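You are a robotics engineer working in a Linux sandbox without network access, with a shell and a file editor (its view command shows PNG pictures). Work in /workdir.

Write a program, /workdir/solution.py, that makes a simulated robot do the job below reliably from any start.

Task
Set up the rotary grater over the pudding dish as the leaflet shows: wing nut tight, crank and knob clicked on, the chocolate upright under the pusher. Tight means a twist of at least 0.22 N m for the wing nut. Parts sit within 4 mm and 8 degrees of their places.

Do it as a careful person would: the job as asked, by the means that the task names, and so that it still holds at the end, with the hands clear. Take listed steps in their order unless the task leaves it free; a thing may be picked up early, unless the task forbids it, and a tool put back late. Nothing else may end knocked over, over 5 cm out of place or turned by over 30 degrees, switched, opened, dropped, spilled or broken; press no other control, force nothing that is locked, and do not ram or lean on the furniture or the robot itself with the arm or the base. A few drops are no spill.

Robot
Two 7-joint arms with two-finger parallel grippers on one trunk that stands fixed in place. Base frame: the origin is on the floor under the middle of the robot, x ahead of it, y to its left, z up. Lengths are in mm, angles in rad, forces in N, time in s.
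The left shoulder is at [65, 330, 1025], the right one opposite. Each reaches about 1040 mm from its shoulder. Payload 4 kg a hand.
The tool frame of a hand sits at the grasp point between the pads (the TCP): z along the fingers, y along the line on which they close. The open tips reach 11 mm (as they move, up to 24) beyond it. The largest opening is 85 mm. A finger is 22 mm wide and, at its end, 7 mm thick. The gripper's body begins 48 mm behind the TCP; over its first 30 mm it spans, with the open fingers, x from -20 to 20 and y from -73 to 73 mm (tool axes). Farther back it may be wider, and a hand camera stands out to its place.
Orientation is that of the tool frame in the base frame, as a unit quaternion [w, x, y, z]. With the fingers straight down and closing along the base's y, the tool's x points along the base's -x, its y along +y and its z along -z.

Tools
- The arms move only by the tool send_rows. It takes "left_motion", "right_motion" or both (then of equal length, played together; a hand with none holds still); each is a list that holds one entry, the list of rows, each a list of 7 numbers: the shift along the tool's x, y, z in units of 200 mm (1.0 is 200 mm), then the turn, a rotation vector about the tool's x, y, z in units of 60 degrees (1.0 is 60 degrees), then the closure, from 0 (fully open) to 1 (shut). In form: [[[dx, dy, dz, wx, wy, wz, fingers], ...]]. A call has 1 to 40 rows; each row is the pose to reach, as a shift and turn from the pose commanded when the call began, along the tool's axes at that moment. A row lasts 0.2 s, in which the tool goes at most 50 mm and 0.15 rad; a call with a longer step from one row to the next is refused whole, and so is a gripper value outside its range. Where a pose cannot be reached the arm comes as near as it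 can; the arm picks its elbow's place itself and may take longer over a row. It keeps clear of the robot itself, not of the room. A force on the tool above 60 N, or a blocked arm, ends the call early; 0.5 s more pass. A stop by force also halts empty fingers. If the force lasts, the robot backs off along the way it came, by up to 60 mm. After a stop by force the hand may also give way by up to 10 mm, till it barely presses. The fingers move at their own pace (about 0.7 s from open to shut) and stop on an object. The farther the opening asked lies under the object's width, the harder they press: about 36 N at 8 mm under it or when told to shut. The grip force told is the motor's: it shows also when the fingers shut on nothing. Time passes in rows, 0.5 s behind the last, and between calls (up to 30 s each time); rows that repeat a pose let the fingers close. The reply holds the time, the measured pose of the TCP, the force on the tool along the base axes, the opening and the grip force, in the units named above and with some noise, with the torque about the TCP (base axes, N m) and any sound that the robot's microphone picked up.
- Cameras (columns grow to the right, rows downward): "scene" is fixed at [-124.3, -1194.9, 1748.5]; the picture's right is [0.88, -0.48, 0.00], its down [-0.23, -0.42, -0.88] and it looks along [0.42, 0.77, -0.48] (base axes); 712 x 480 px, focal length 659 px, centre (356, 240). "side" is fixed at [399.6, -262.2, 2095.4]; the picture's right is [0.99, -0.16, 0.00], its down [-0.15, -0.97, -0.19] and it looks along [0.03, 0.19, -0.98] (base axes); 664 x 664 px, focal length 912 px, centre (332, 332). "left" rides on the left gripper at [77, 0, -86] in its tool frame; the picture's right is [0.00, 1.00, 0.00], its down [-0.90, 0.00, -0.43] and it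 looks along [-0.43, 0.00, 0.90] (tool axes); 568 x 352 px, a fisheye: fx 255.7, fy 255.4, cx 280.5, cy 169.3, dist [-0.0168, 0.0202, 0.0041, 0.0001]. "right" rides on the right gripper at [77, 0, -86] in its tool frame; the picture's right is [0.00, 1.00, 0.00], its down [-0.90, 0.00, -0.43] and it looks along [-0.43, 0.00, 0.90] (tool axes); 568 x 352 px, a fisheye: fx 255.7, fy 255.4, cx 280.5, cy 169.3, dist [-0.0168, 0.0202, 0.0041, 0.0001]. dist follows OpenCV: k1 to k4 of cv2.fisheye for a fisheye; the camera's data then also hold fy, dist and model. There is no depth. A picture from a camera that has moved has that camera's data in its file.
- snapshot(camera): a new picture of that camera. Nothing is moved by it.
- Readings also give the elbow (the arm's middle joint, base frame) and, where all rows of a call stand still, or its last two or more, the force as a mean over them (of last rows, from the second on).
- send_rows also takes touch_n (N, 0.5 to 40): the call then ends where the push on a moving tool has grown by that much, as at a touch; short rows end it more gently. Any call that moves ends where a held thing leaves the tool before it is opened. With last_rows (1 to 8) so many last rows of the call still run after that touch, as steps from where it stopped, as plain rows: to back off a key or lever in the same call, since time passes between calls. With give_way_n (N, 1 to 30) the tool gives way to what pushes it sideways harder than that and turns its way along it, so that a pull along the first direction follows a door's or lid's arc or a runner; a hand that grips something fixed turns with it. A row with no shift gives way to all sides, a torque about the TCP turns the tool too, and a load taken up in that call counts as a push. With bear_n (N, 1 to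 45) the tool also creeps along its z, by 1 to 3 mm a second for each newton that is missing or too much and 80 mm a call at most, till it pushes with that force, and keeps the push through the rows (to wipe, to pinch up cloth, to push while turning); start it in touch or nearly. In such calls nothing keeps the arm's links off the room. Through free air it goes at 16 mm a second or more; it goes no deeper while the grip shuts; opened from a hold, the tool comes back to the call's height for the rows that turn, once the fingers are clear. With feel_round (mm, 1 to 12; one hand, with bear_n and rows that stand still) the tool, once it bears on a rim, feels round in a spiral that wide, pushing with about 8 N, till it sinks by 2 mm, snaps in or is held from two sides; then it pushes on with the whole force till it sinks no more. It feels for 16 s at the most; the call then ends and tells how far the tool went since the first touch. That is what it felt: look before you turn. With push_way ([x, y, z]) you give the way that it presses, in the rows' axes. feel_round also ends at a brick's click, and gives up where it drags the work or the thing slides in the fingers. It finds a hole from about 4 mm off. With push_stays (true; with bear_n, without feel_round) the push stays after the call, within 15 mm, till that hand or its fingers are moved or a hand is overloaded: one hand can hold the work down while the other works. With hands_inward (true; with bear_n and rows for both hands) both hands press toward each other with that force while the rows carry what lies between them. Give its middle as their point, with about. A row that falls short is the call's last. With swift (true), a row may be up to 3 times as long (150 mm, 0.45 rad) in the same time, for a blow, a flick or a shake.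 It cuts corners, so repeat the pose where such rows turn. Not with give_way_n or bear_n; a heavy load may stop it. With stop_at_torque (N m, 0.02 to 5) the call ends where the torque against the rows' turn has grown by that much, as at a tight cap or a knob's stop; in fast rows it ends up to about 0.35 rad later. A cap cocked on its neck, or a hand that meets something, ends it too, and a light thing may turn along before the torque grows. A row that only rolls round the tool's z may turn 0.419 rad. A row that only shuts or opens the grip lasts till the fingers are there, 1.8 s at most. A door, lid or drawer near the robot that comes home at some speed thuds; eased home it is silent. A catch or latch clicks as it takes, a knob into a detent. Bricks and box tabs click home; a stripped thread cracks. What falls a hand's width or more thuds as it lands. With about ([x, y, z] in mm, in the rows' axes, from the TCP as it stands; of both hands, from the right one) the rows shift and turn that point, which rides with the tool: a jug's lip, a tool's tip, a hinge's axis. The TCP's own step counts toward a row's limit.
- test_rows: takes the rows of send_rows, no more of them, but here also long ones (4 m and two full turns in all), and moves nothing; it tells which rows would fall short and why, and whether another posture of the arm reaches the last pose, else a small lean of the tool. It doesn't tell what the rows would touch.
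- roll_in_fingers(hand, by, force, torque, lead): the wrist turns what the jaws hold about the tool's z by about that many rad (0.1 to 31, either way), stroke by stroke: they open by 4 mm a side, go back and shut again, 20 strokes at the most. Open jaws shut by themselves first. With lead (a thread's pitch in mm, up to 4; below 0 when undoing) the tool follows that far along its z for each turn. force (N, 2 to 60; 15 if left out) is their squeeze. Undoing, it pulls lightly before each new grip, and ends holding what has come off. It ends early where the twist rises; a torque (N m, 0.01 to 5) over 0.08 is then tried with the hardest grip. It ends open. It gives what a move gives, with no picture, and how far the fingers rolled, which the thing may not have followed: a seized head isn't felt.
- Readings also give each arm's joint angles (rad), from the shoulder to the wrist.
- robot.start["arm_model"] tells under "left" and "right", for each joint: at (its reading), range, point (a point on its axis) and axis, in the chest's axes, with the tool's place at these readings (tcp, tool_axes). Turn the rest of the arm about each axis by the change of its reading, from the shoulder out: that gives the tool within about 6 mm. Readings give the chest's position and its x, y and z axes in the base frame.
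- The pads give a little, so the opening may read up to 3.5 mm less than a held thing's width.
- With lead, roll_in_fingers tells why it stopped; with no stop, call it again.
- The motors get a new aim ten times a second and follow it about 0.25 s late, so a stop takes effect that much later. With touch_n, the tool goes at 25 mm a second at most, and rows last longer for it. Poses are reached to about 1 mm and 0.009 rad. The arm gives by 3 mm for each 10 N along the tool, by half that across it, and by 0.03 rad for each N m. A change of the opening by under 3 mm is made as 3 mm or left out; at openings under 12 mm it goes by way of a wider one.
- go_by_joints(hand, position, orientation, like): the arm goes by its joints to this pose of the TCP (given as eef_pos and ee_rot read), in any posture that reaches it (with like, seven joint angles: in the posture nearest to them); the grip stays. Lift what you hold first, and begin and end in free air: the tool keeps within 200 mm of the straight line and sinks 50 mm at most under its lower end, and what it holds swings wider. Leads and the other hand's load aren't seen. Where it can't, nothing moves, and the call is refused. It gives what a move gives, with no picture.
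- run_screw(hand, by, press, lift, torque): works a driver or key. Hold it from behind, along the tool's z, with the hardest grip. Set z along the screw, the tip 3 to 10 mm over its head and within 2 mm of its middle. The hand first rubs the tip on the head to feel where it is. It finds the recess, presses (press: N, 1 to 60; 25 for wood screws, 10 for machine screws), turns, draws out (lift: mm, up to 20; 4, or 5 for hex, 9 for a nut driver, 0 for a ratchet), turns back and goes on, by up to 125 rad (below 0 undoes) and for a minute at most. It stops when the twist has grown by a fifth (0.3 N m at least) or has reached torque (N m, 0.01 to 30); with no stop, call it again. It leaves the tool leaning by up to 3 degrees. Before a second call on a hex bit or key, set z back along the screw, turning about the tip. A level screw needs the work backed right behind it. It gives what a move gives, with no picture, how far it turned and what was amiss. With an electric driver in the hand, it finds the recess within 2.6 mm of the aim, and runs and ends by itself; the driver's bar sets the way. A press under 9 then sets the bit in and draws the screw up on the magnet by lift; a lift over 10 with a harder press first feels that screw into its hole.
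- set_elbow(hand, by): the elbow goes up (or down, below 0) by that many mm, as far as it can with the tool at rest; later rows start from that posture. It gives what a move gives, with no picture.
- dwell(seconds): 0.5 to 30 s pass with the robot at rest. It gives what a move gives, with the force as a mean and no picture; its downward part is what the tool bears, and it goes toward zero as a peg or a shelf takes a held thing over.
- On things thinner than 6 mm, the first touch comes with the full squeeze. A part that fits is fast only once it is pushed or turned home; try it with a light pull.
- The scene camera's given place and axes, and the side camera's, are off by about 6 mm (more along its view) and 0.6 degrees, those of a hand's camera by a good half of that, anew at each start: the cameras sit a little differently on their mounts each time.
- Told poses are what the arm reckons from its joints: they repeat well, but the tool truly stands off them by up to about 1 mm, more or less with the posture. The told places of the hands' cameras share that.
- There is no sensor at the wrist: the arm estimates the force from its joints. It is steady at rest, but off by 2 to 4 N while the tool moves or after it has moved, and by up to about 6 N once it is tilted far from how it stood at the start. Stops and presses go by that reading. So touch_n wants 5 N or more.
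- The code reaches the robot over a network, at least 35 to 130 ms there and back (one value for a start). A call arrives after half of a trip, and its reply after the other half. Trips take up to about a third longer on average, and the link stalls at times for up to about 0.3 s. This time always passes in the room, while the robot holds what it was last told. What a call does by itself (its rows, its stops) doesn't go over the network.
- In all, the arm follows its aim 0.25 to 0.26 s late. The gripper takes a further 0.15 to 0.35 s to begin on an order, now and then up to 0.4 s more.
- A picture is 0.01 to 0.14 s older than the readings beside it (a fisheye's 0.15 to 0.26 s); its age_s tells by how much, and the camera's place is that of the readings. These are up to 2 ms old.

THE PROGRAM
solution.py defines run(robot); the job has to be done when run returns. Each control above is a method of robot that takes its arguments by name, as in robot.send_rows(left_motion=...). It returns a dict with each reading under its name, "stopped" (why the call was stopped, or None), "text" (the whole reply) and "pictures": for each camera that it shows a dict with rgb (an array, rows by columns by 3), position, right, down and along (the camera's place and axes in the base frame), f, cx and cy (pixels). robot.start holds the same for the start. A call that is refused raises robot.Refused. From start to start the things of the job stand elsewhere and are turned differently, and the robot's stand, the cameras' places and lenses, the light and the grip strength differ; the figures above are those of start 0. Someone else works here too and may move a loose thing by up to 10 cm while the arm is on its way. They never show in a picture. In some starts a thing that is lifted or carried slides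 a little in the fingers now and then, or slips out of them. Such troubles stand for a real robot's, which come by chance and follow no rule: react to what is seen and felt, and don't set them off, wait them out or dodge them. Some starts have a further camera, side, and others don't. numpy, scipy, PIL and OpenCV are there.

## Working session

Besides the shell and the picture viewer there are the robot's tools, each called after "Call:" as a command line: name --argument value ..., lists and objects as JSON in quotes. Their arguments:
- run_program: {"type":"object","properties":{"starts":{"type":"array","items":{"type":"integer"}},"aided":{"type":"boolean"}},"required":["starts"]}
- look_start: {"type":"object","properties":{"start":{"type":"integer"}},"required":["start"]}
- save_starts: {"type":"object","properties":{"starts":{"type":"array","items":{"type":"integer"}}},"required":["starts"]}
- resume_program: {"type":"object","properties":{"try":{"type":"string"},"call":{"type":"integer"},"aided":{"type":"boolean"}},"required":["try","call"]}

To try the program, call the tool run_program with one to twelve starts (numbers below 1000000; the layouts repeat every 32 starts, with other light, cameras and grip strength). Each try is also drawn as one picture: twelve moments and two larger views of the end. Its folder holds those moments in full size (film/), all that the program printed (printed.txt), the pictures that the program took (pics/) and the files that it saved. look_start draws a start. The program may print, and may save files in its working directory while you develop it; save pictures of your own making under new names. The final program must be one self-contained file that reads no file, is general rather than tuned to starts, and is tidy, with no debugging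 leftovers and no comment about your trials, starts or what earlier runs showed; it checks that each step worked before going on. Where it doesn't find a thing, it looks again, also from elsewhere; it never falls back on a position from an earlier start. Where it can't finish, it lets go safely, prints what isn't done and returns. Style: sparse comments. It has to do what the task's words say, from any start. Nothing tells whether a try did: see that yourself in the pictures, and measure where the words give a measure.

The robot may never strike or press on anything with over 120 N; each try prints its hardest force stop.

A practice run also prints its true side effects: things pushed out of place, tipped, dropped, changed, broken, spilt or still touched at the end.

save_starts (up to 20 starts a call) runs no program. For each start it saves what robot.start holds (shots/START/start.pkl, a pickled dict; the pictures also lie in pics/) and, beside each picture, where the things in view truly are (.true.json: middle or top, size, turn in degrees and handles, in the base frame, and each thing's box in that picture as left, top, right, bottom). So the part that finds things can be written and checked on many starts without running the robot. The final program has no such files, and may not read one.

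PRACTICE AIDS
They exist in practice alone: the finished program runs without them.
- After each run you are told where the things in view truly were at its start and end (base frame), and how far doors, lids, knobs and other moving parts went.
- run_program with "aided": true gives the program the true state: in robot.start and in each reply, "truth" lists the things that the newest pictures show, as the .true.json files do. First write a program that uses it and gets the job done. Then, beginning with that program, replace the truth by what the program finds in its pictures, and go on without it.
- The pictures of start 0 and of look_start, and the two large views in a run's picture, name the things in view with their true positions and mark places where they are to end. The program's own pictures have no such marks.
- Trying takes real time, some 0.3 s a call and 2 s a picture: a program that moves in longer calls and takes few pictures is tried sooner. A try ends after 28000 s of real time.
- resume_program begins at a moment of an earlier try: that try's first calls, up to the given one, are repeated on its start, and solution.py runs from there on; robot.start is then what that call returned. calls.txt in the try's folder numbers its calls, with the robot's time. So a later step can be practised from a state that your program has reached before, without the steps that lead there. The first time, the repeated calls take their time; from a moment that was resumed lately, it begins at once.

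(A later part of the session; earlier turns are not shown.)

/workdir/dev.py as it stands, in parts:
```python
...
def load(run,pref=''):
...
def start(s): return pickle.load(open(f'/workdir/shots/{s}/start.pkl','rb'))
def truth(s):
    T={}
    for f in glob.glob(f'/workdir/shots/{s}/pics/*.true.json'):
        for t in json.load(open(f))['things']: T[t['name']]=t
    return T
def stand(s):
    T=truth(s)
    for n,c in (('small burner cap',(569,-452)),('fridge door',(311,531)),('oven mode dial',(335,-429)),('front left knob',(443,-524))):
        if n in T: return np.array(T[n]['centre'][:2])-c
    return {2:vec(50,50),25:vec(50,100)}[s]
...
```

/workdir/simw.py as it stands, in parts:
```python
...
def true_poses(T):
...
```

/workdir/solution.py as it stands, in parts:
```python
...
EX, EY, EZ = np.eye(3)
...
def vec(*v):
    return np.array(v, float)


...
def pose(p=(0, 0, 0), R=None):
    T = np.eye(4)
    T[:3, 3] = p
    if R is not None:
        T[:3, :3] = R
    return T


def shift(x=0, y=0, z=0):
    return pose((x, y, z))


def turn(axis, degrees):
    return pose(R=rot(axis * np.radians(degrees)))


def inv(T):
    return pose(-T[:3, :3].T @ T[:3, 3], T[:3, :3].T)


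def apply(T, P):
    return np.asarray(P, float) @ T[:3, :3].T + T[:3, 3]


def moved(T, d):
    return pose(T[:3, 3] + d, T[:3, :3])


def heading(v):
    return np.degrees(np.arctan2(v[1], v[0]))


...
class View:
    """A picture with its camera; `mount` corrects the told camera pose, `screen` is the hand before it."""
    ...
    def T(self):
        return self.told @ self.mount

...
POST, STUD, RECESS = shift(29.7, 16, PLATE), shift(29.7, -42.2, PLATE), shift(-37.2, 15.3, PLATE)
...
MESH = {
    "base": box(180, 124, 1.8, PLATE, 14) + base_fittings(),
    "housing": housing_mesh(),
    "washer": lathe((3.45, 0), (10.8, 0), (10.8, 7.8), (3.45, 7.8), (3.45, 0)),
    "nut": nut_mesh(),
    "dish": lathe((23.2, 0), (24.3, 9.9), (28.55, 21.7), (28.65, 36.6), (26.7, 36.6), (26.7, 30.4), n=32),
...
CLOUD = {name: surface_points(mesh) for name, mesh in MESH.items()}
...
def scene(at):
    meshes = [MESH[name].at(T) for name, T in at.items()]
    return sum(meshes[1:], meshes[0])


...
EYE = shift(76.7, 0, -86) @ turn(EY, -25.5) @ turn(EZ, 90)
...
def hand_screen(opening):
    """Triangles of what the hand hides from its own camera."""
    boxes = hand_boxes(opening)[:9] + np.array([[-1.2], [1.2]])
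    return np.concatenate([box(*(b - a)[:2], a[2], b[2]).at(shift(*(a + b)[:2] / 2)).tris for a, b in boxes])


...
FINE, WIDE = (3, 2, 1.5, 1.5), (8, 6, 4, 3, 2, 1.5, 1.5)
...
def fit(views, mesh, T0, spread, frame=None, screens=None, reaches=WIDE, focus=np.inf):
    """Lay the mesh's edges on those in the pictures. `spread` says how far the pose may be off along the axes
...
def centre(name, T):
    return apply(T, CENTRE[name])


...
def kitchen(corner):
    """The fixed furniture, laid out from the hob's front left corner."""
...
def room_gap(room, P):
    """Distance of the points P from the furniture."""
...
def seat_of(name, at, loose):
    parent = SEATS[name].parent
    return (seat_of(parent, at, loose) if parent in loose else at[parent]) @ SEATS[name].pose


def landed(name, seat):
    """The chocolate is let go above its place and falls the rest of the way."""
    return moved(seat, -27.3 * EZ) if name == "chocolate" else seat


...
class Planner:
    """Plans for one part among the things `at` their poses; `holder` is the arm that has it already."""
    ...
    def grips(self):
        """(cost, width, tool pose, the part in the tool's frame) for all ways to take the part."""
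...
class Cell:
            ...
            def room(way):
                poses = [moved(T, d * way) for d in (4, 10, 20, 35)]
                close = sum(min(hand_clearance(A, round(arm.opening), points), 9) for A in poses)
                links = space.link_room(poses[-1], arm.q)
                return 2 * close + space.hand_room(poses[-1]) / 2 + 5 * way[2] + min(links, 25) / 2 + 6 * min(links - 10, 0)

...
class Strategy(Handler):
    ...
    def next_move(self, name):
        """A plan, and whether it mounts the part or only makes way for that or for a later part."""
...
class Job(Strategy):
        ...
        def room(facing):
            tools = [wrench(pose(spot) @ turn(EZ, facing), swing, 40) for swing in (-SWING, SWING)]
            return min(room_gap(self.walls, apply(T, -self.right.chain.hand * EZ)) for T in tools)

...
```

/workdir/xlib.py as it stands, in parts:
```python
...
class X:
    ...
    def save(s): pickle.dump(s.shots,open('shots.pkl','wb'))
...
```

View /workdir/runs/062_start142/film.png

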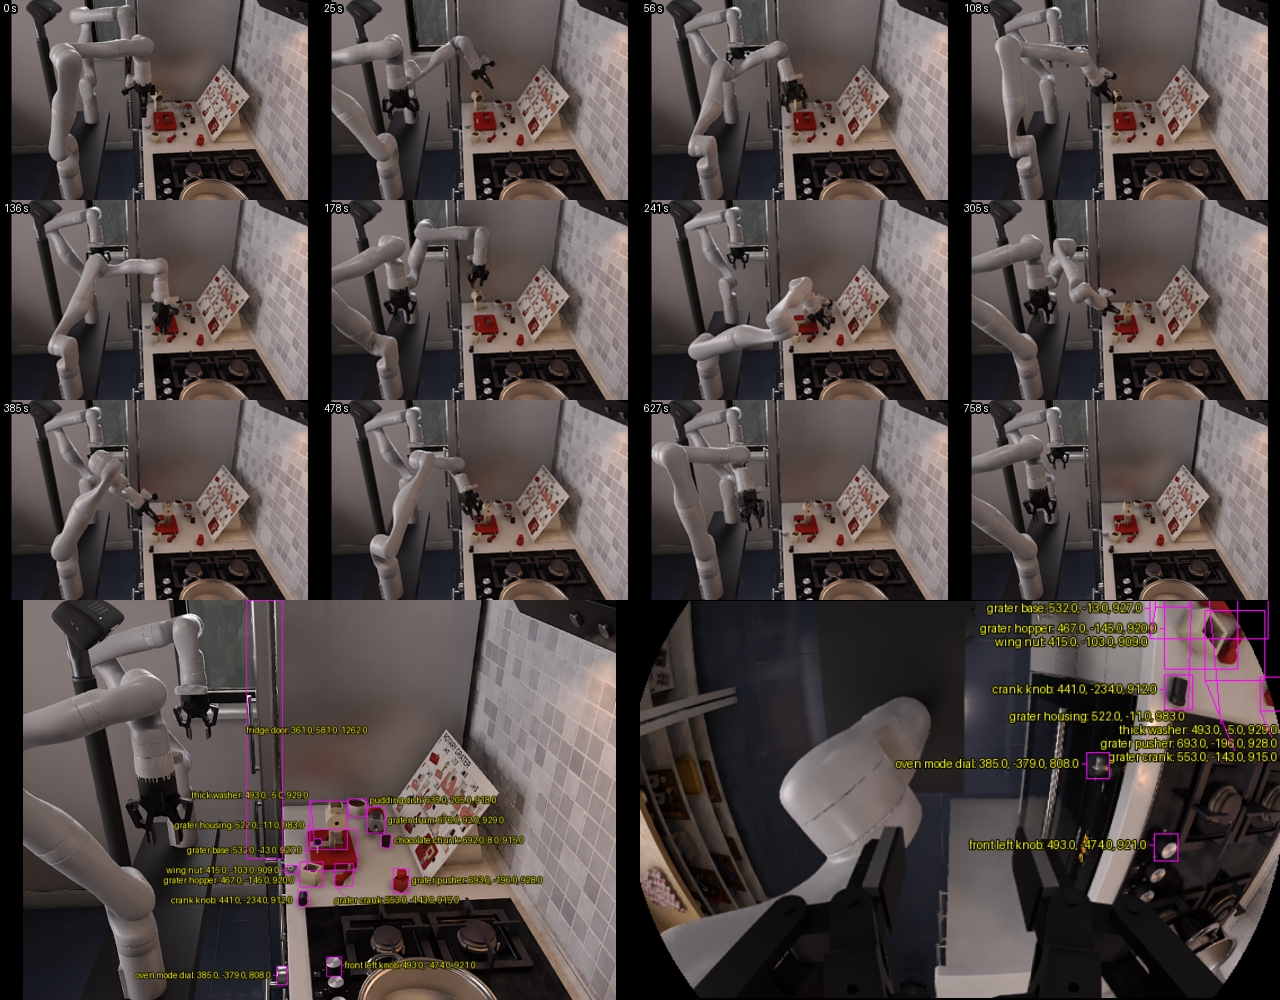

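View /workdir/runs/062_start149/film.png

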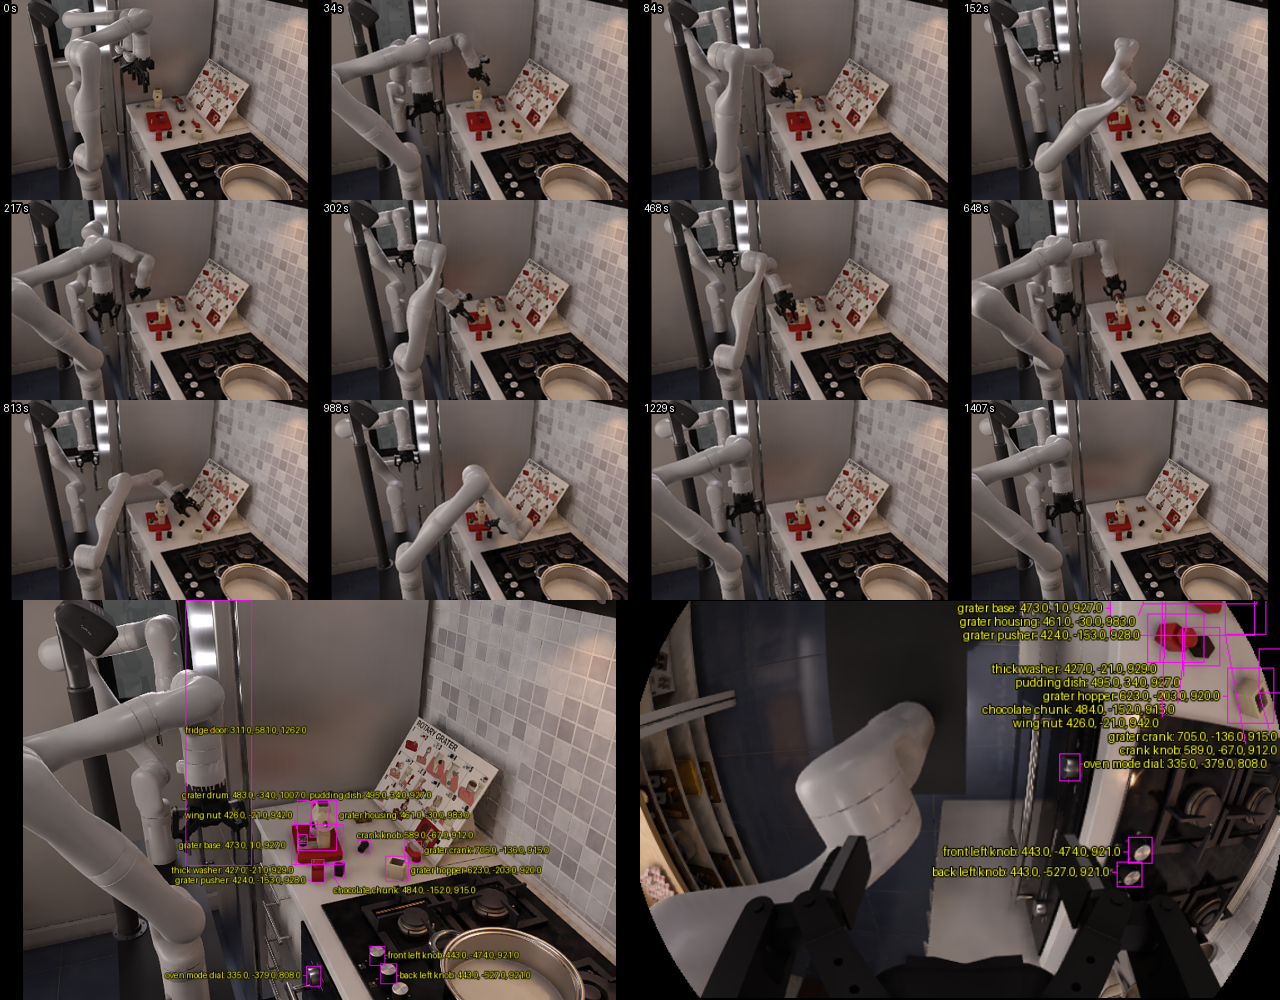

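```bash
cd /workdir; ./py - <<'EOF'
from PIL import Image, ImageDraw
def mont(out,d,names,cols=3):
    W,H=568,352; im=Image.new('RGB',(cols*W,H*((len(names)+cols-1)//cols)))
    for i,n in enumerate(names):
        p=Image.open(f'{d}/pics/{n}.png').convert('RGB'); ImageDraw.Draw(p).text((60,5),n,fill='yellow'); im.paste(p,(i%cols*W,i//cols*H))
    im.save(out)
mont('m142.png','runs/062_start142',['045_right','064_right','083_right','094_right','105_left','123_left','131_left','141_right','155_right','162_right','174_left','185_left','192_left','206_right','272_right'])
mont('m149.png','runs/062_start149',['368_right','374_right','377_right','381_right','385_right','391_right'])
EOF
sed -n '/^def search/,/^def propped/p;/^class Scan/,/^def centre/p;/^def stands/,/^def screens/p' solution.py; sed -n '/def examine/,/def find_missing/p;/def locate_assembly/,/def locate_in_hand/p;/def sits/,/def check_landing/p' solution.py
```

```text
class Scan:
    """For each place above the counter and each of eight directions: how well the views agree on a level edge there,
    the known things aside."""

    def __init__(self, views, low, high, known):
        self.xs, self.ys = np.arange(low[0], high[0], 2), np.arange(low[1], high[1], 2)
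        points = cloud(known)
        masks = [view.blind(points) for view in views]
        turns = np.exp(-2j * np.pi * np.arange(8) / 8).astype(np.complex64)[:, None, None]
        self.votes = []
        for z in range(0, 153, 4):
            P, total, count = plane(self.xs, self.ys, COUNTER + z).astype(np.float32), 0, 0.7
            for view, mask in zip(views, masks):
                uv = view.project(P)
                seen, flat = view.sees(uv, mask), view.sample(view.channels, uv)
                slope = cv2.Sobel(flat, -1, 0, 1) + 1j * cv2.Sobel(flat, -1, 1, 0)
                total = total - seen * (slope ** 2).sum(2) / ((np.abs(slope) ** 2).sum(2) + 600)
                count = count + seen
            self.votes.append(np.pad((100 * (turns * total).real / count).astype(np.int8), ((0, 0), (60, 60), (60, 60))))

    def guesses(self, name, k, height):
        """(score, pose) wherever the part might lie in its k-th rest on a top so high."""
        P, directions = level_edges(name, k)
        rest, (n, m), found = rests(name)[k], (len(self.xs), len(self.ys)), []
        period = 360 / (len(SPINS.get(name, "1")) if abs(rest[2, 2]) > 0.99 else 1)
        for yaw in np.arange(0, period, max(2, 170 / RADIUS[name])):
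            A = shift(z=height) @ turn(EZ, yaw)
            cells = np.round(apply(A, P) / vec(2, 2, 4)).astype(int) + (60, 60, 0)
            score = np.zeros((n, m), np.int16)
            for (i, j, z), way in zip(cells, np.round((directions + yaw) / 22.5).astype(int) % 8):
                score += self.votes[z][way, i:i + n, j:j + m]
            for _ in range(8):
                i, j = np.unravel_index(score.argmax(), score.shape)
                found.append((score[i, j] / len(P) / 100, shift(self.xs[i], self.ys[j], COUNTER) @ A @ rest))
                score[max(i - 6, 0):i + 7, max(j - 6, 0):j + 7] = 0
        return found


def centre(name, T):
def stands(name, T, at):
    """Does the part rest on the counter or on the base's plate, and not inside that?"""
    middle = centre(name, T)
    if name == "base" or top_under(name, T) == COUNTER and not over_plate(middle, at, -3):
        return True
    return over_plate(middle, at, 2) and middle[2] > COUNTER + PLATE


def overlap(name, T, at):
    """Does the part at T stand where one of the others is?"""
    P = apply(T, CLOUD[name])
    for other, A in at.items():
        if other != name and np.linalg.norm(centre(name, T) - centre(other, A)) < RADIUS[name] + RADIUS[other]:
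            Q = CLOUD[other]
            if other == "base" and top_under(name, T) > COUNTER:
                Q = Q[Q[:, 2] > PLATE + 1]
            if (cKDTree(apply(A, Q)).query(P)[0] < 3.5).mean() > 0.45:
                return True
    return False


def plausible(views, name, T, at):
    return stands(name, T, at) and right_colour(views, name, T, at) and not overlap(name, T, at)


def screens(views, name, T, at):
def search(scan, views, name, at, way, ruled_out, tries):
    """The best match for a part among the things `at` their poses, for this way to lie (rest, height of the top)."""
    tried, matches = list(ruled_out), [Match(None, 0, 0)]
    for score, T in sorted(scan.guesses(name, *way), key=lambda guess: -guess[0]):
        if len(matches) > tries or score < 0.1:
            break
        if any(far < 7 and turned < 25 for far, turned in (apart(name, T, A) for A in tried)):
            continue
        tried.append(T)
        if plausible(views, name, T, at):
            match = refit(views, name, T, at)
            matches += [match] * int(match.length > 1.5 * RADIUS[name])
    return polish(views, name, max(matches, key=share), at) if len(matches) > 1 else matches[0]


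def propped(name, T, at):
    def examine(self, name):
        """See from three sides whether a part is where it was found, and how it lies."""
        self.missing.add(name)
        spot = centre(name, self.at[name])
        views = [view for side in THREE_SIDES for view in self.look_closely(spot, *side)]
        match = how_it_lies(views, name, spot, self.known()) if views else Match(self.at[name], 1, 0)
        if match.share < 0.5 or room_gap(self.walls, centre(name, match.pose)) < 0:
            return self.ruled_out[name].append(self.at[name])
        self.put(name, match.pose)
        if name == "drum":
            self.note_rest()

    def find_missing(self):
    def locate_assembly(self, view, focus):
        """Take the pose of the base and all on it anew, going most by what is near the focus."""
        base = self.at["base"]
        parts = {name: inv(base) @ T for name, T in self.assembly().items()}
        firm = scene({name: T for name, T in parts.items() if name not in ("crank", "knob", "chocolate", "pusher")})
        hiding = [[view.screen] + [apply(T, MESH[name].tris) for name, T in self.at.items() if name not in parts or name == "crank"]]
        level = shift(*base[:2, 3], COUNTER) @ turn(EZ, heading(base[:3, 0]))

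        def near(T):
            return fit([view], firm, T, vec(4, 4, 0.15, 0.03, 0.03, 1.5), pose(focus), hiding, WIDE, 60)

        match = near(level)
        if match.share < 0.48:
            pushed = max((near(moved(level, vec(*d, 0))) for d in np.r_[circle(8, 6), circle(16, 10)]), key=share)
            match = near(pushed.pose) if pushed.share > max(match.share + 0.15, 0.5) else match
        if match.share > 0.4:
            self.put("base", match.pose)
        elif match.share < 0.22 and match.length > 25:
            self.missing.add("base")
            raise Trouble("the base isn't where it was")

    def locate_in_hand(self, view, arm):
    def sits(self, name, views):
        """Do the pictures show the part in its seat?"""
        T = self.at[name]
        if name == "chocolate":
            return any(map(self.chute_filled, views)) and ("hopper" in self.loose or self.sits("hopper", views))
        match = polish(views, name, refit(views, name, T, self.at, SEATED, WIDE[1:]), self.at, SEATED)
        return match.share > (0.48 if name == "nut" else 0.57) and apart(name, match.pose, T)[0] < 5

    def confirm(self, name, views):
        """Make sure that the part is in its seat; it counts as loose again if it shows elsewhere."""
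        T = self.at[name]
        if self.sits(name, views) or any(self.sits(name, self.look_closely(centre(name, T), *side)) for side in THREE_SIDES):
            return
        self.loose.add(name)
        self.missing.add(name)
        self.find_missing()
        if name not in self.missing:
            raise Trouble(f"the {name} isn't in its place")
        self.loose.discard(name)
        self.put(name, T)
        self.unseen.add(name)

    def nut_postures(self):
        """The arm and lean that turn the wing nut most easily, and the posture to begin in."""
        base, points, best = self.at["base"], cloud({k: T for k, T in self.at.items() if k not in ("nut", "washer", "base")}), (np.inf,)
        for arm, tilt in product(self.arms, (45, 50, 40)):
            poses = [wrench(base, 0, tilt) @ shift(z=-45)] + [wrench(base, swing, tilt) for swing in (0, 30, SWING, 30, 0, -30, -SWING)]
            space = self.space(arm, points, hand_balls(46), alone=True)
            Q, cost = space.thread([space.postures(T, 14) for T in poses], arm.q)
            free = min(hand_clearance(T, 46, points) for T in poses)
            if free > 3 and Q:
                strokes = [wrench(base, SWING * np.sin(a), tilt) for a in np.arange(0, 11, np.pi / 10)]
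                cost += 20 / free + abs(tilt - 45) / 2 + max(60 - space.elbow_room(Q[0], strokes), 0) / 2
                best = min(best, (cost + 12 * self.setbacks["dish", arm], arm, tilt, Q[0]), key=lambda option: option[0])
        if len(best) == 1:
            raise Lost("there is no room to turn the wing nut")
        return best[1:]

    def tighten(self):
        """Turn the wing nut stroke by stroke, taking it now by its hub, now by its wing tips."""
        arm, tilt, posture = self.nut_postures()
        self.busy = arm
        self.park(self.other(arm))
        arm.open_to(46)
        self.travel(arm, wrench(self.at["base"], 0, tilt) @ shift(z=-45), posture)
        view = arm.look()
        self.locate_assembly(view, self.at["nut"][:3, 3])
        self.locate_wings(view)
        hand, careful, on_tips = Wrench(arm, self.at["base"], tilt), False, 0
        wings = heading((inv(hand.base) @ self.at["nut"])[:3, 0]) - 90
        arm.go(hand.at(0), step=5, touch_n=12)
        for _ in range(50):
            wings, careful = (wings + SWING - 18) % 180 - SWING + 18, careful or self.screwed > 5.2 * 360
            start = min(wings, SWING)
            if self.space(arm).elbow_room(arm.q, hand.way(start) + [hand.at(s) for s in np.linspace(start, -SWING, 12)]) < 0:
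                self.setbacks["dish", arm] += 1
                break
            hand.grip(start)
            if hand.upset:
                hand.release()
                break
            on_tips = on_tips + 1 if careful and arm.opening > 25 else 0
            if on_tips:  # under load the wing tips slide on the pads
                stopped = hand.drive(start - 24, 6.5)
            else:
                stopped = hand.drive(-SWING, 12.5 if careful else 180)
            lag, pried, strain = hand.lag(wings - start), hand.pried, hand.release()
            self.screwed += max(wings - hand.swing - lag, 0)
            wings = hand.swing + lag
            self.at["nut"] = hand.stud @ shift(z=max(20.6 - self.screwed / 360, 14.5)) @ turn(EZ, wings + 90)
            careful = careful or (stopped or strain > TIGHT) and self.screwed > 4 * 360
            if careful and not hand.upset:
                self.tight = pried or strain > TIGHT and hand.holds_again(hand.swing - 5) or on_tips > 2 and hand.holds_again(-SWING - 2)
            if self.tight or hand.upset:
                break
        arm.follow(hand.way(np.clip(hand.swing, -40, 40)))
        arm.go(arm.T @ shift(z=-25), step=8)
        self.withdraw(arm)
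        if hand.narrowest < 12 and self.screwed < 180:
            view = arm.look()
            self.locate_assembly(view, self.at["nut"][:3, 3])
            self.confirm("nut", [view])
        if not self.tight:
            raise Trouble("the wing nut isn't tight yet") if self.screwed < 15 * 360 else Lost("the wing nut's thread doesn't take")

    def turn_needed(self, spot):
        """How far the base has to turn, at this spot, for its stud to face the robot and leave a wrist room to work it."""
        def room(facing):
            tools = [wrench(pose(spot) @ turn(EZ, facing), swing, 40) for swing in (-SWING, SWING)]
            return min(room_gap(self.walls, apply(T, -self.right.chain.hand * EZ)) for T in tools)

        now = heading(self.at["base"][:3, 0])
        if abs(wrap(now + 90)) < 35 and room(now) > 76:
            return 0
        return wrap(max(range(-90, -60, 7), key=lambda facing: min(room(facing), 103)) - now)

    def turn_base(self):
        """Slide the base round by its post; first clear the room for that."""
        base, others = self.at["base"], {k: T for k, T in self.at.items() if k != "base"}
        points, offsets = cloud(others), plane(np.arange(-24, 25, 4), np.arange(-24, 25, 4), 0).reshape(-1, 3)
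        spots = base[:3, 3] + offsets
        room = np.minimum(cKDTree(points * (1, 1, 0)).query(spots * (1, 1, 0))[0], room_gap(self.walls, spots))
        best = (np.minimum(room, 118) - 0.15 * np.linalg.norm(offsets, axis=1)).argmax()
        if room[best] < 110:
            name = min(self.loose, key=lambda k: np.linalg.norm((apply(others[k], CLOUD[k]) - spots[best])[:, :2], axis=1).min())
            return self.set_aside(name, disc(spots[best], 120))

        def way(base, by):
            return [pose(spots[best]) @ turn(EZ, a) @ pose(R=base[:3, :3]) for a in np.linspace(0, by, int(abs(by) / 6) + 2)]

        options, short_way = [(np.inf,)], self.turn_needed(spots[best])
        for arm, S, tilt, by in product(self.arms, spins(4), (0, 20, -20), (short_way, short_way - 360 * np.sign(short_way))):
            grip = POST @ S @ pinch(across(0, 16), tilt, 22, 12)
            poses = [moved(base @ grip, 70 * EZ), base @ grip] + [T @ grip for T in way(base, by)[::-4][::-1]]
            if abs(by) < 200 and min(hand_clearance(T, 40, points) for T in poses) > 8:
                space = self.space(arm, points, hand_balls(40), alone=True)
                Q, cost = space.thread([space.postures(T, 14) for T in poses], arm.q)
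                cost += max(60 - space.elbow_room(Q[0], poses), 0) / 2 if Q else 0
                options.append((cost + abs(tilt) / 5 + 12 * self.setbacks["housing", arm], arm, grip, by, Q))
        if min(option[0] for option in options) == np.inf:
            raise Lost("the base can't be turned")
        _, arm, grip, by, Q = min(options, key=lambda option: option[0])
        self.busy = arm
        self.park(self.other(arm))
        arm.open_to(40)
        self.travel(arm, moved(base @ grip, 70 * EZ), Q[0])
        view = arm.look()
        self.locate_assembly(view, (base @ POST)[:3, 3])
        self.watch(view)
        if self.missing:
            raise Trouble("something has been moved")
        base = self.at["base"]
        arm.go(base @ grip, step=5, touch_n=10)
        self.missing.add("base")
        arm.open_to(0)
        if abs(arm.opening - 22) > 4:
            raise Trouble("the fingers have missed the post")
        arm.go(moved(arm.T, 12 * EZ), step=3, rest=2)
        arm.check(arm.follow([moved(T @ grip, 4 * EZ) for T in way(base, by)[:1] * 3 + way(base, by) + way(base, by)[-1:]]))
        self.put("base", way(base, by)[-1])
        arm.move(moved(arm.T, -12 * EZ), step=3, rest=2)
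        arm.open_to(40)
        arm.go(moved(arm.T, 70 * EZ), step=10)
        self.locate_assembly(arm.look(), (self.at["base"] @ POST)[:3, 3])

    def recover(self):
        """After a mishap: give up what has slipped out, and get the empty hands clear."""
        for arm in self.arms:
            if arm.holds and arm.opening < arm.width - 5:
                self.missing.add(arm.holds)
                arm.holds = None
            if not arm.holds:
                if arm.closure > 0.99:
                    arm.open_to(min(85, arm.opening + PLAY))
                self.withdraw(arm)

    def fell_into_seat(self, name):
        before, seat = self.at[name], landed(name, seat_of(name, self.at, self.loose))
        if name in CLICKED or np.linalg.norm((centre(name, before) - centre(name, seat))[:2]) > (90 if name == "drum" else 45):
            return False
        sight, self.at[name] = (centre(name, seat), 0, 85 if name == "chocolate" else 70), seat
        views = self.look_closely(*sight)
        if views and name == "nut":
            self.locate_wings(views[0])
        if views and name == "drum" and self.push_drum_home(views):
            views = self.look_closely(*sight)
        if self.sits(name, views):
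            return True
        self.at[name] = before
        return False

    def find_again(self, name):
        name = "chocolate" if name == "hopper" and name not in self.missing else name
        if name in self.missing and name in self.at and "base" not in self.missing and self.fell_into_seat(name):
            self.loose -= {name} - {"chocolate"}  # chocolate that has dropped in may lie any way, and comes out again
            return self.missing.discard(name)
        self.find_missing()
        if self.missing:
            raise Lost(f"can't find the {' and the '.join(sorted(self.missing))}")

    def step(self):
        """Do the next thing; false when nothing is left."""
        name = next((name for name in SEATS if name in self.loose), None)
        held = next((arm.holds for arm in self.arms if arm.holds), None)
        if not self.oriented:
            self.get_bearings()
        elif held and (held != name or "base" in self.missing):
            self.set_aside(held)
        elif self.missing and not held:
            self.find_again(name)
        elif name == "housing" and not held and abs(self.turn_needed(self.at["base"][:3, 3])) > 8:
            self.turn_base()
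        elif "chocolate" in self.loose and not held and self.aloft("chocolate"):
            self.loose.add("hopper")
            self.set_aside("hopper" if self.aloft("hopper") else "chocolate")
        elif "nut" not in self.loose and not self.tight:
            self.tighten()
        elif name:
            plan, mounts = self.next_move(name)
            self.seat(plan) if mounts else self.set_down(plan)
        else:
            return self.inspect()
        return True

    def inspect(self):
        """A last look at the whole; true if something has come loose."""
        views = self.look_closely(centre("hopper", self.at["hopper"]), 0, 65)
        for name in ("dish", "crank", "knob", "hopper", "pusher"):
            self.unseen.discard(name)
            self.confirm(name, views)
        return bool(self.loose)

    def do(self):
        troubles, troubled = Counter(), False
        while True:
            try:
                if troubled:
                    self.recover()
                troubled, self.busy = False, None
                if not self.step():
                    return
            except (Trouble, self.robot.Refused) as trouble:
                print("trying again:", trouble)
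                name, troubled = next((name for name in SEATS if name in self.loose), None), True
                troubles[name] += 1
                self.setbacks[name, self.busy] += troubles[name] > 1 or "arm" in str(trouble)
                if troubles[name] > 9:
                    raise Lost("too many things went wrong")

    def finish(self):
        """Put down what is still held, take the hands clear, and tell what isn't done."""
        for arm in self.arms if self.room else ():
            with suppress(Trouble, self.robot.Refused):
                if arm.holds:
                    self.lower(arm)
                self.recover()
                self.park(arm)
        undone = [f"the {name} isn't mounted" for name in SEATS if name in self.loose]
        undone += [f"the {name} can't be seen in its place" for name in sorted(self.unseen - self.loose)]
        undone += ["the wing nut isn't tight"] * (not self.tight)
        print("not done: " + "; ".join(undone) if undone else "the grater is set up")


def run(robot):
    job = Job(robot)
    try:
        job.do()
    except Exception as reason:
        print("giving up:", reason)
    finally:
        job.finish()
```

View /workdir/m142.png

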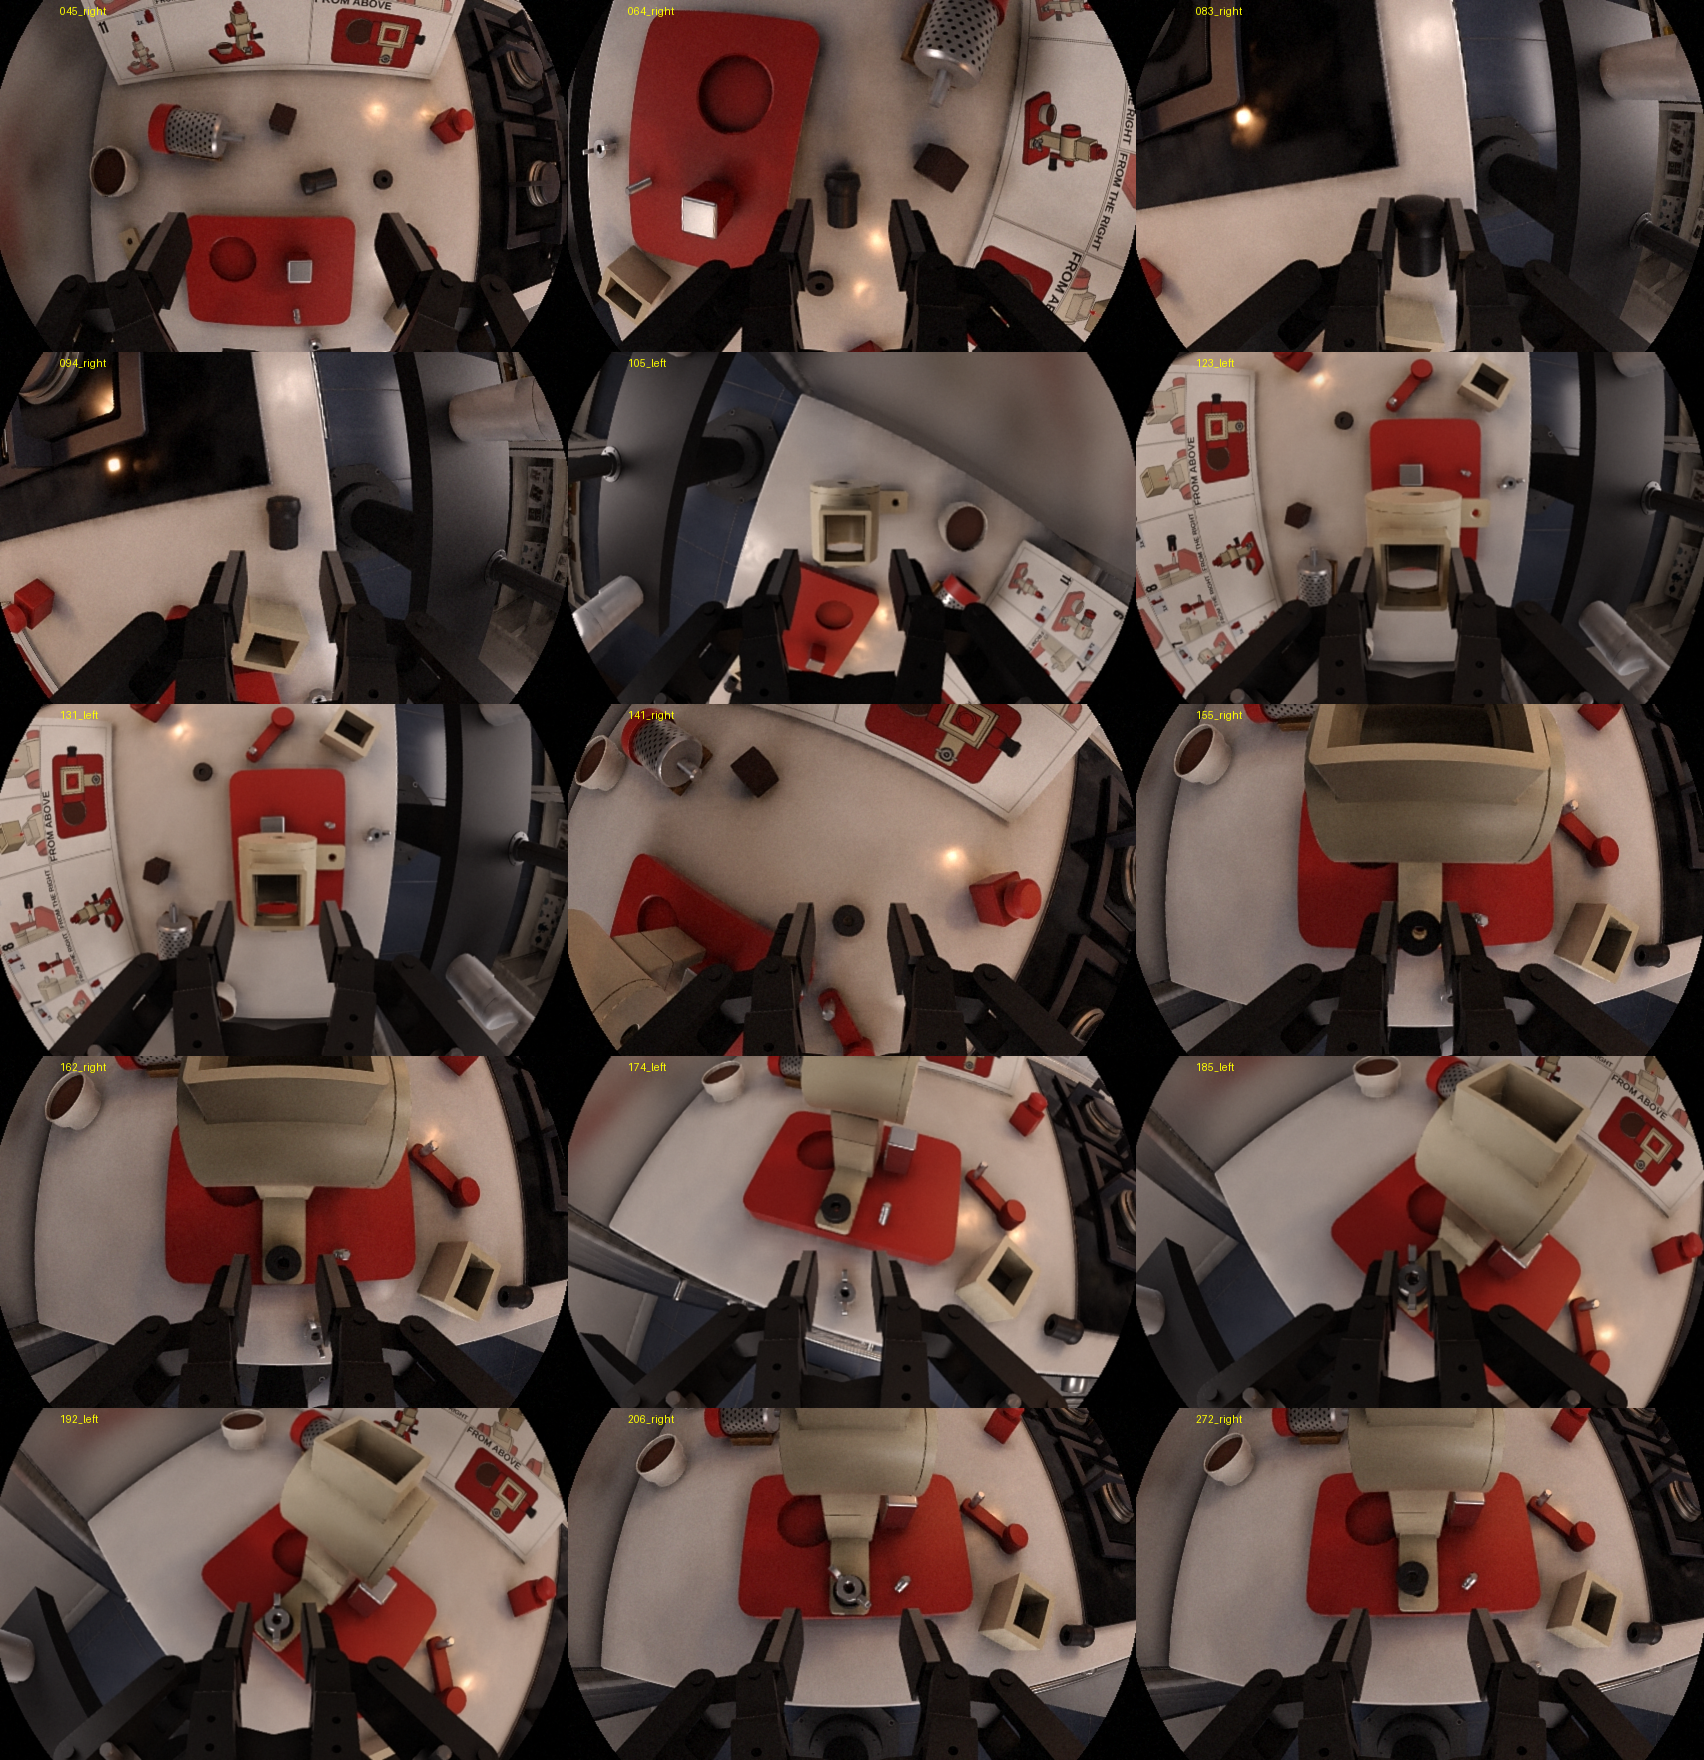

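View /workdir/m149.png

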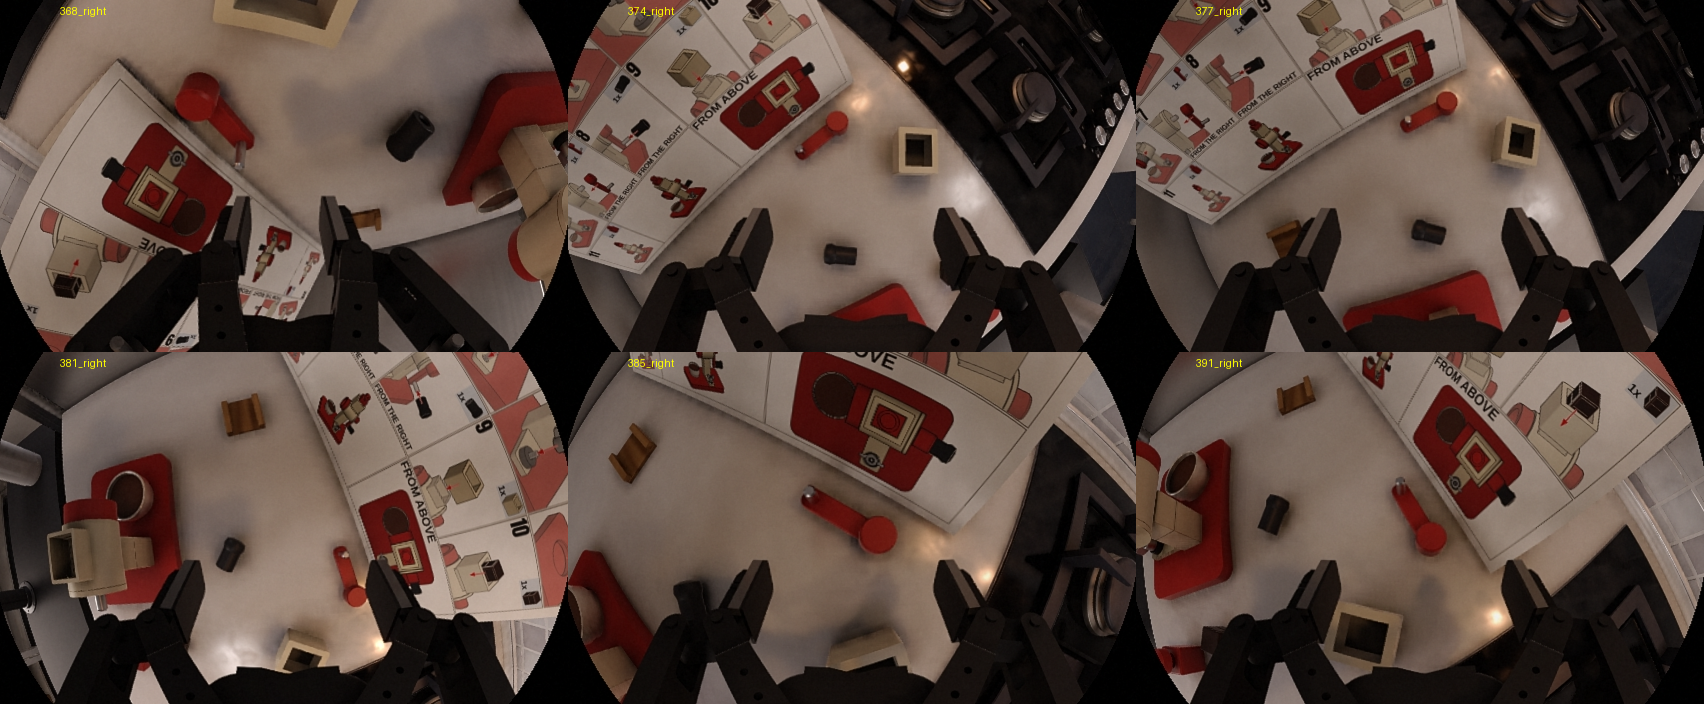

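```bash
cd /workdir; sed -n '/    def aim/,/    def insert/p' solution.py; grep -n "locate_assembly\|self.room = \|kitchen(" solution.py; cat > v/b142.py <<'EOF'
from simw import *
import json, glob
from PIL import Image
def pic(d,n):
    p=json.load(open(f'{d}/pics/{n}.json')); p=dict(p); p['rgb']=np.array(Image.open(f'{d}/pics/{n}.png').convert('RGB')); return p
d='runs/062_start142'
for n,op in (('123_left',36),('131_left',46),('105_left',48),('155_right',22)):
    p=pic(d,n); v=View(p); Tt=v.T@inv(EYE); v=View(p,np.eye(4),apply(Tt,hand_screen(op)))
    B=shift(528,22,900)@turn(EZ,-90); focus=(B@POST)[:3,3]
    H=B@POST@shift(z=45 if n[:3]=='123' else 0)
    firm=scene({'base':np.eye(4)}); hiding=[[v.screen]+([apply(H,MESH['housing'].tris)] if n[:3]!='105' else [])]
    near=lambda T: fit([v], firm, T, vec(4, 4, 0.15, 0.03, 0.03, 1.5), pose(focus), hiding, WIDE, 60)
    t=time.time(); m=near(B); print(n,'old',round(m.share,2),round(m.length),m.pose[:3,3].round(),round(time.time()-t,2))
    for dd in [(0,-12),(0,-24),(0,-36),(0,-48),(0,24),(24,0),(-24,0)]:
        m=near(moved(B,vec(*dd,0))); print('   ',dd,round(m.share,2),round(m.length),m.pose[:3,3].round())
EOF
cat > v/c149.py <<'EOF'
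from simw import *
class Fake:
    Refused=Exception
    def __init__(s,k): s.start=start(k)
k=21
j=Job(Fake(k)); j.corner=vec(396,-312)+stand(k); j.room=kitchen(j.corner); j.reply=dict(j.reply); print(j.corner)
P=lambda x,y,a: shift(x,y,900)@turn(EZ,a)
at=true_poses(truth(k)); print({n:(T[:3,3].round().tolist(),centre(n,T).round().tolist(),round(heading(T[:3,0]))) for n,T in at.items() if n in('crank','base','hopper')})
c=at['crank']; c=turn(EZ,89-heading(c[:3,0]))@c; c=moved(c,vec(705,-136,0)-centre('crank',c)*(1,1,0))
at['crank']=c; at['base']=P(473,1,-100)
for n,(x,y) in dict(hopper=(623,-203),chocolate=(484,-152),pusher=(424,-153),knob=(589,-67)).items(): at[n]=moved(at[n],vec(x,y,0)-centre(n,at[n])*(1,1,0))
j.at=at
for n in ('housing','washer','nut','dish','drum'):
    at[n]=landed(n,seat_of(n,at,j.loose)); j.loose.discard(n)
print('centre',centre('crank',c),'gap',room_gap(j.walls,centre('crank',c)),'cloud gap',room_gap(j.walls,apply(c,CLOUD['crank'])).min())
import sys
back=float(sys.argv[1])
j.room['leaflet']=kitchen(j.corner+(back,0))['leaflet']; t=time.time()
print(back,'grips',len(Planner(j,'crank',at).grips()),flush=True)
try:
    p,m=j.next_move('crank'); print(back,p.name,m,round(p.cost),p.width,p.arm.side,p.pick[:3,2].round(2),time.time()-t)
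except Exception as e: print(back,repr(e))
EOF
export PYTHONPATH=/workdir:$PYTHONPATH; for b in 0 24 32; do timeout 45 ./py v/c149.py $b > /tmp/c$b.txt 2>&1 & done; timeout 45 ./py v/b142.py 2>&1 | tail -40; wait; tail -n 4 /tmp/c0.txt /tmp/c24.txt /tmp/c32.txt
```

```text
    def aim(self, plan, own_turn):
        """Look at the held part and its seat; gives the seat, with the part's own turn in it."""
        arm, name = plan.arm, plan.name
        view = arm.look()
        self.locate_in_hand(view, arm)
        self.locate_assembly(view, plan.goal.pose[:3, 3] + 0.4 * plan.goal.out)
        if name == "knob":
            self.locate_crank(view)
        self.watch(view)
        seat = seat_of(name, self.at, self.loose) @ own_turn
        if name == "knob":
            seat[:3, :3] = (self.at["housing"] @ SEATS["crank"].pose @ own_turn)[:3, :3]
        T = seat @ inv(arm.held)
        far, turned = gap(T, plan.goal.pose @ inv(plan.held))
        if (far > 8 or turned > 10) and not any(Planner(self, name, self.at).places(arm.held, plan.width, [plan.goal._replace(pose=seat)])):
            raise Trouble(f"the {name} has shifted in the fingers")
        if self.space(arm).elbow_room(arm.q, [moved(T, plan.goal.out), T]) < 0:
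            raise Trouble(f"the {name} has turned in the fingers, and the wrist would touch the furniture")
        return seat

    def insert(self, arm, seat, aside):
846:def kitchen(corner):
912:        self.chain, self.hand, self.room = chain, hand, room
1437:        self.corner = self.room = None
1629:        self.room, seen = kitchen(self.corner), {}
1714:    def locate_assembly(self, view, focus):
2126:        self.locate_assembly(view, plan.goal.pose[:3, 3] + 0.4 * plan.goal.out)
2306:        self.locate_assembly(view, self.at["nut"][:3, 3])
2340:            self.locate_assembly(view, self.at["nut"][:3, 3])
2387:        self.locate_assembly(view, (base @ POST)[:3, 3])
2403:        self.locate_assembly(arm.look(), (self.at["base"] @ POST)[:3, 3])
123_left old 0.25 46 [536.  22. 900.] 0.05
    (0, -12) 0.36 51 [536.   8. 900.]
    (0, -24) 0.4 58 [536.  -3. 900.]
    (0, -36) 0.62 66 [536. -15. 900.]
    (0, -48) 0.36 64 [536. -25. 900.]
    (0, 24) 0.38 45 [536.  37. 900.]
    (24, 0) 0.0 42 [552.  22. 900.]
    (-24, 0) 0.18 37 [504.  22. 900.]
131_left old 0.36 68 [529.  22. 900.] 0.05
    (0, -12) 0.35 68 [528.  10. 900.]
    (0, -24) 0.38 72 [528.   0. 900.]
    (0, -36) 0.51 71 [528. -15. 900.]
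    (0, -48) 0.39 77 [528. -22. 900.]
    (0, 24) 0.47 62 [529.  55. 900.]
    (24, 0) 0.02 51 [551.  22. 900.]
    (-24, 0) 0.11 45 [504.  22. 900.]
105_left old 0.39 28 [527.  20. 900.] 0.04
    (0, -12) 0.42 27 [527.   9. 900.]
    (0, -24) 0.55 23 [527.  -7. 900.]
    (0, -36) 0.75 23 [527. -10. 900.]
    (0, -48) 0.55 21 [527. -19. 900.]
    (0, 24) 0.38 38 [526.  46. 900.]
    (24, 0) 0.13 20 [551.  21. 900.]
    (-24, 0) 0.19 33 [504.  21. 900.]
155_right old 0.16 33 [524.  22. 900.] 0.04
    (0, -12) 0.11 30 [525.  11. 900.]
    (0, -24) 0.38 40 [529.  -8. 900.]
    (0, -36) 0.35 41 [530.  -8. 900.]
    (0, -48) 0.31 41 [530. -23. 900.]
    (0, 24) 0.06 32 [526.  49. 900.]
    (24, 0) 0.11 47 [554.  21. 900.]
    (-24, 0) 0.15 45 [503.  21. 900.]
==> /tmp/c0.txt <==
{'base': ([475.0, 1.0, 900.0], [475.0, 1.0, 912.0], -100), 'hopper': ([623.0, -203.0, 900.0], [623.0, -203.0, 921.0], -41), 'crank': ([665.0, -116.0, 900.0], [663.0, -95.0, 909.0], 94)}
centre [ 705.   -136.    909.16] gap -0.5181125620894562 cloud gap -15.498253738141102
0.0 grips 10
0.0 crank False 41 24.8 right [ 0.34 -0.01 -0.94] 10.783427000045776

==> /tmp/c24.txt <==
{'base': ([475.0, 1.0, 900.0], [475.0, 1.0, 912.0], -100), 'hopper': ([623.0, -203.0, 900.0], [623.0, -203.0, 921.0], -41), 'crank': ([665.0, -116.0, 900.0], [663.0, -95.0, 909.0], 94)}
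centre [ 705.   -136.    909.16] gap -0.5181125620894562 cloud gap -15.498253738141102
24.0 grips 36
24.0 crank True 32 24.8 right [ 0.44  0.24 -0.87] 5.169407606124878

==> /tmp/c32.txt <==
{'base': ([475.0, 1.0, 900.0], [475.0, 1.0, 912.0], -100), 'hopper': ([623.0, -203.0, 900.0], [623.0, -203.0, 921.0], -41), 'crank': ([665.0, -116.0, 900.0], [663.0, -95.0, 909.0], 94)}
centre [ 705.   -136.    909.16] gap -0.5181125620894562 cloud gap -15.498253738141102
32.0 grips 44
32.0 crank True 27 24.8 right [ 0.33  0.55 -0.77] 5.411090612411499
```

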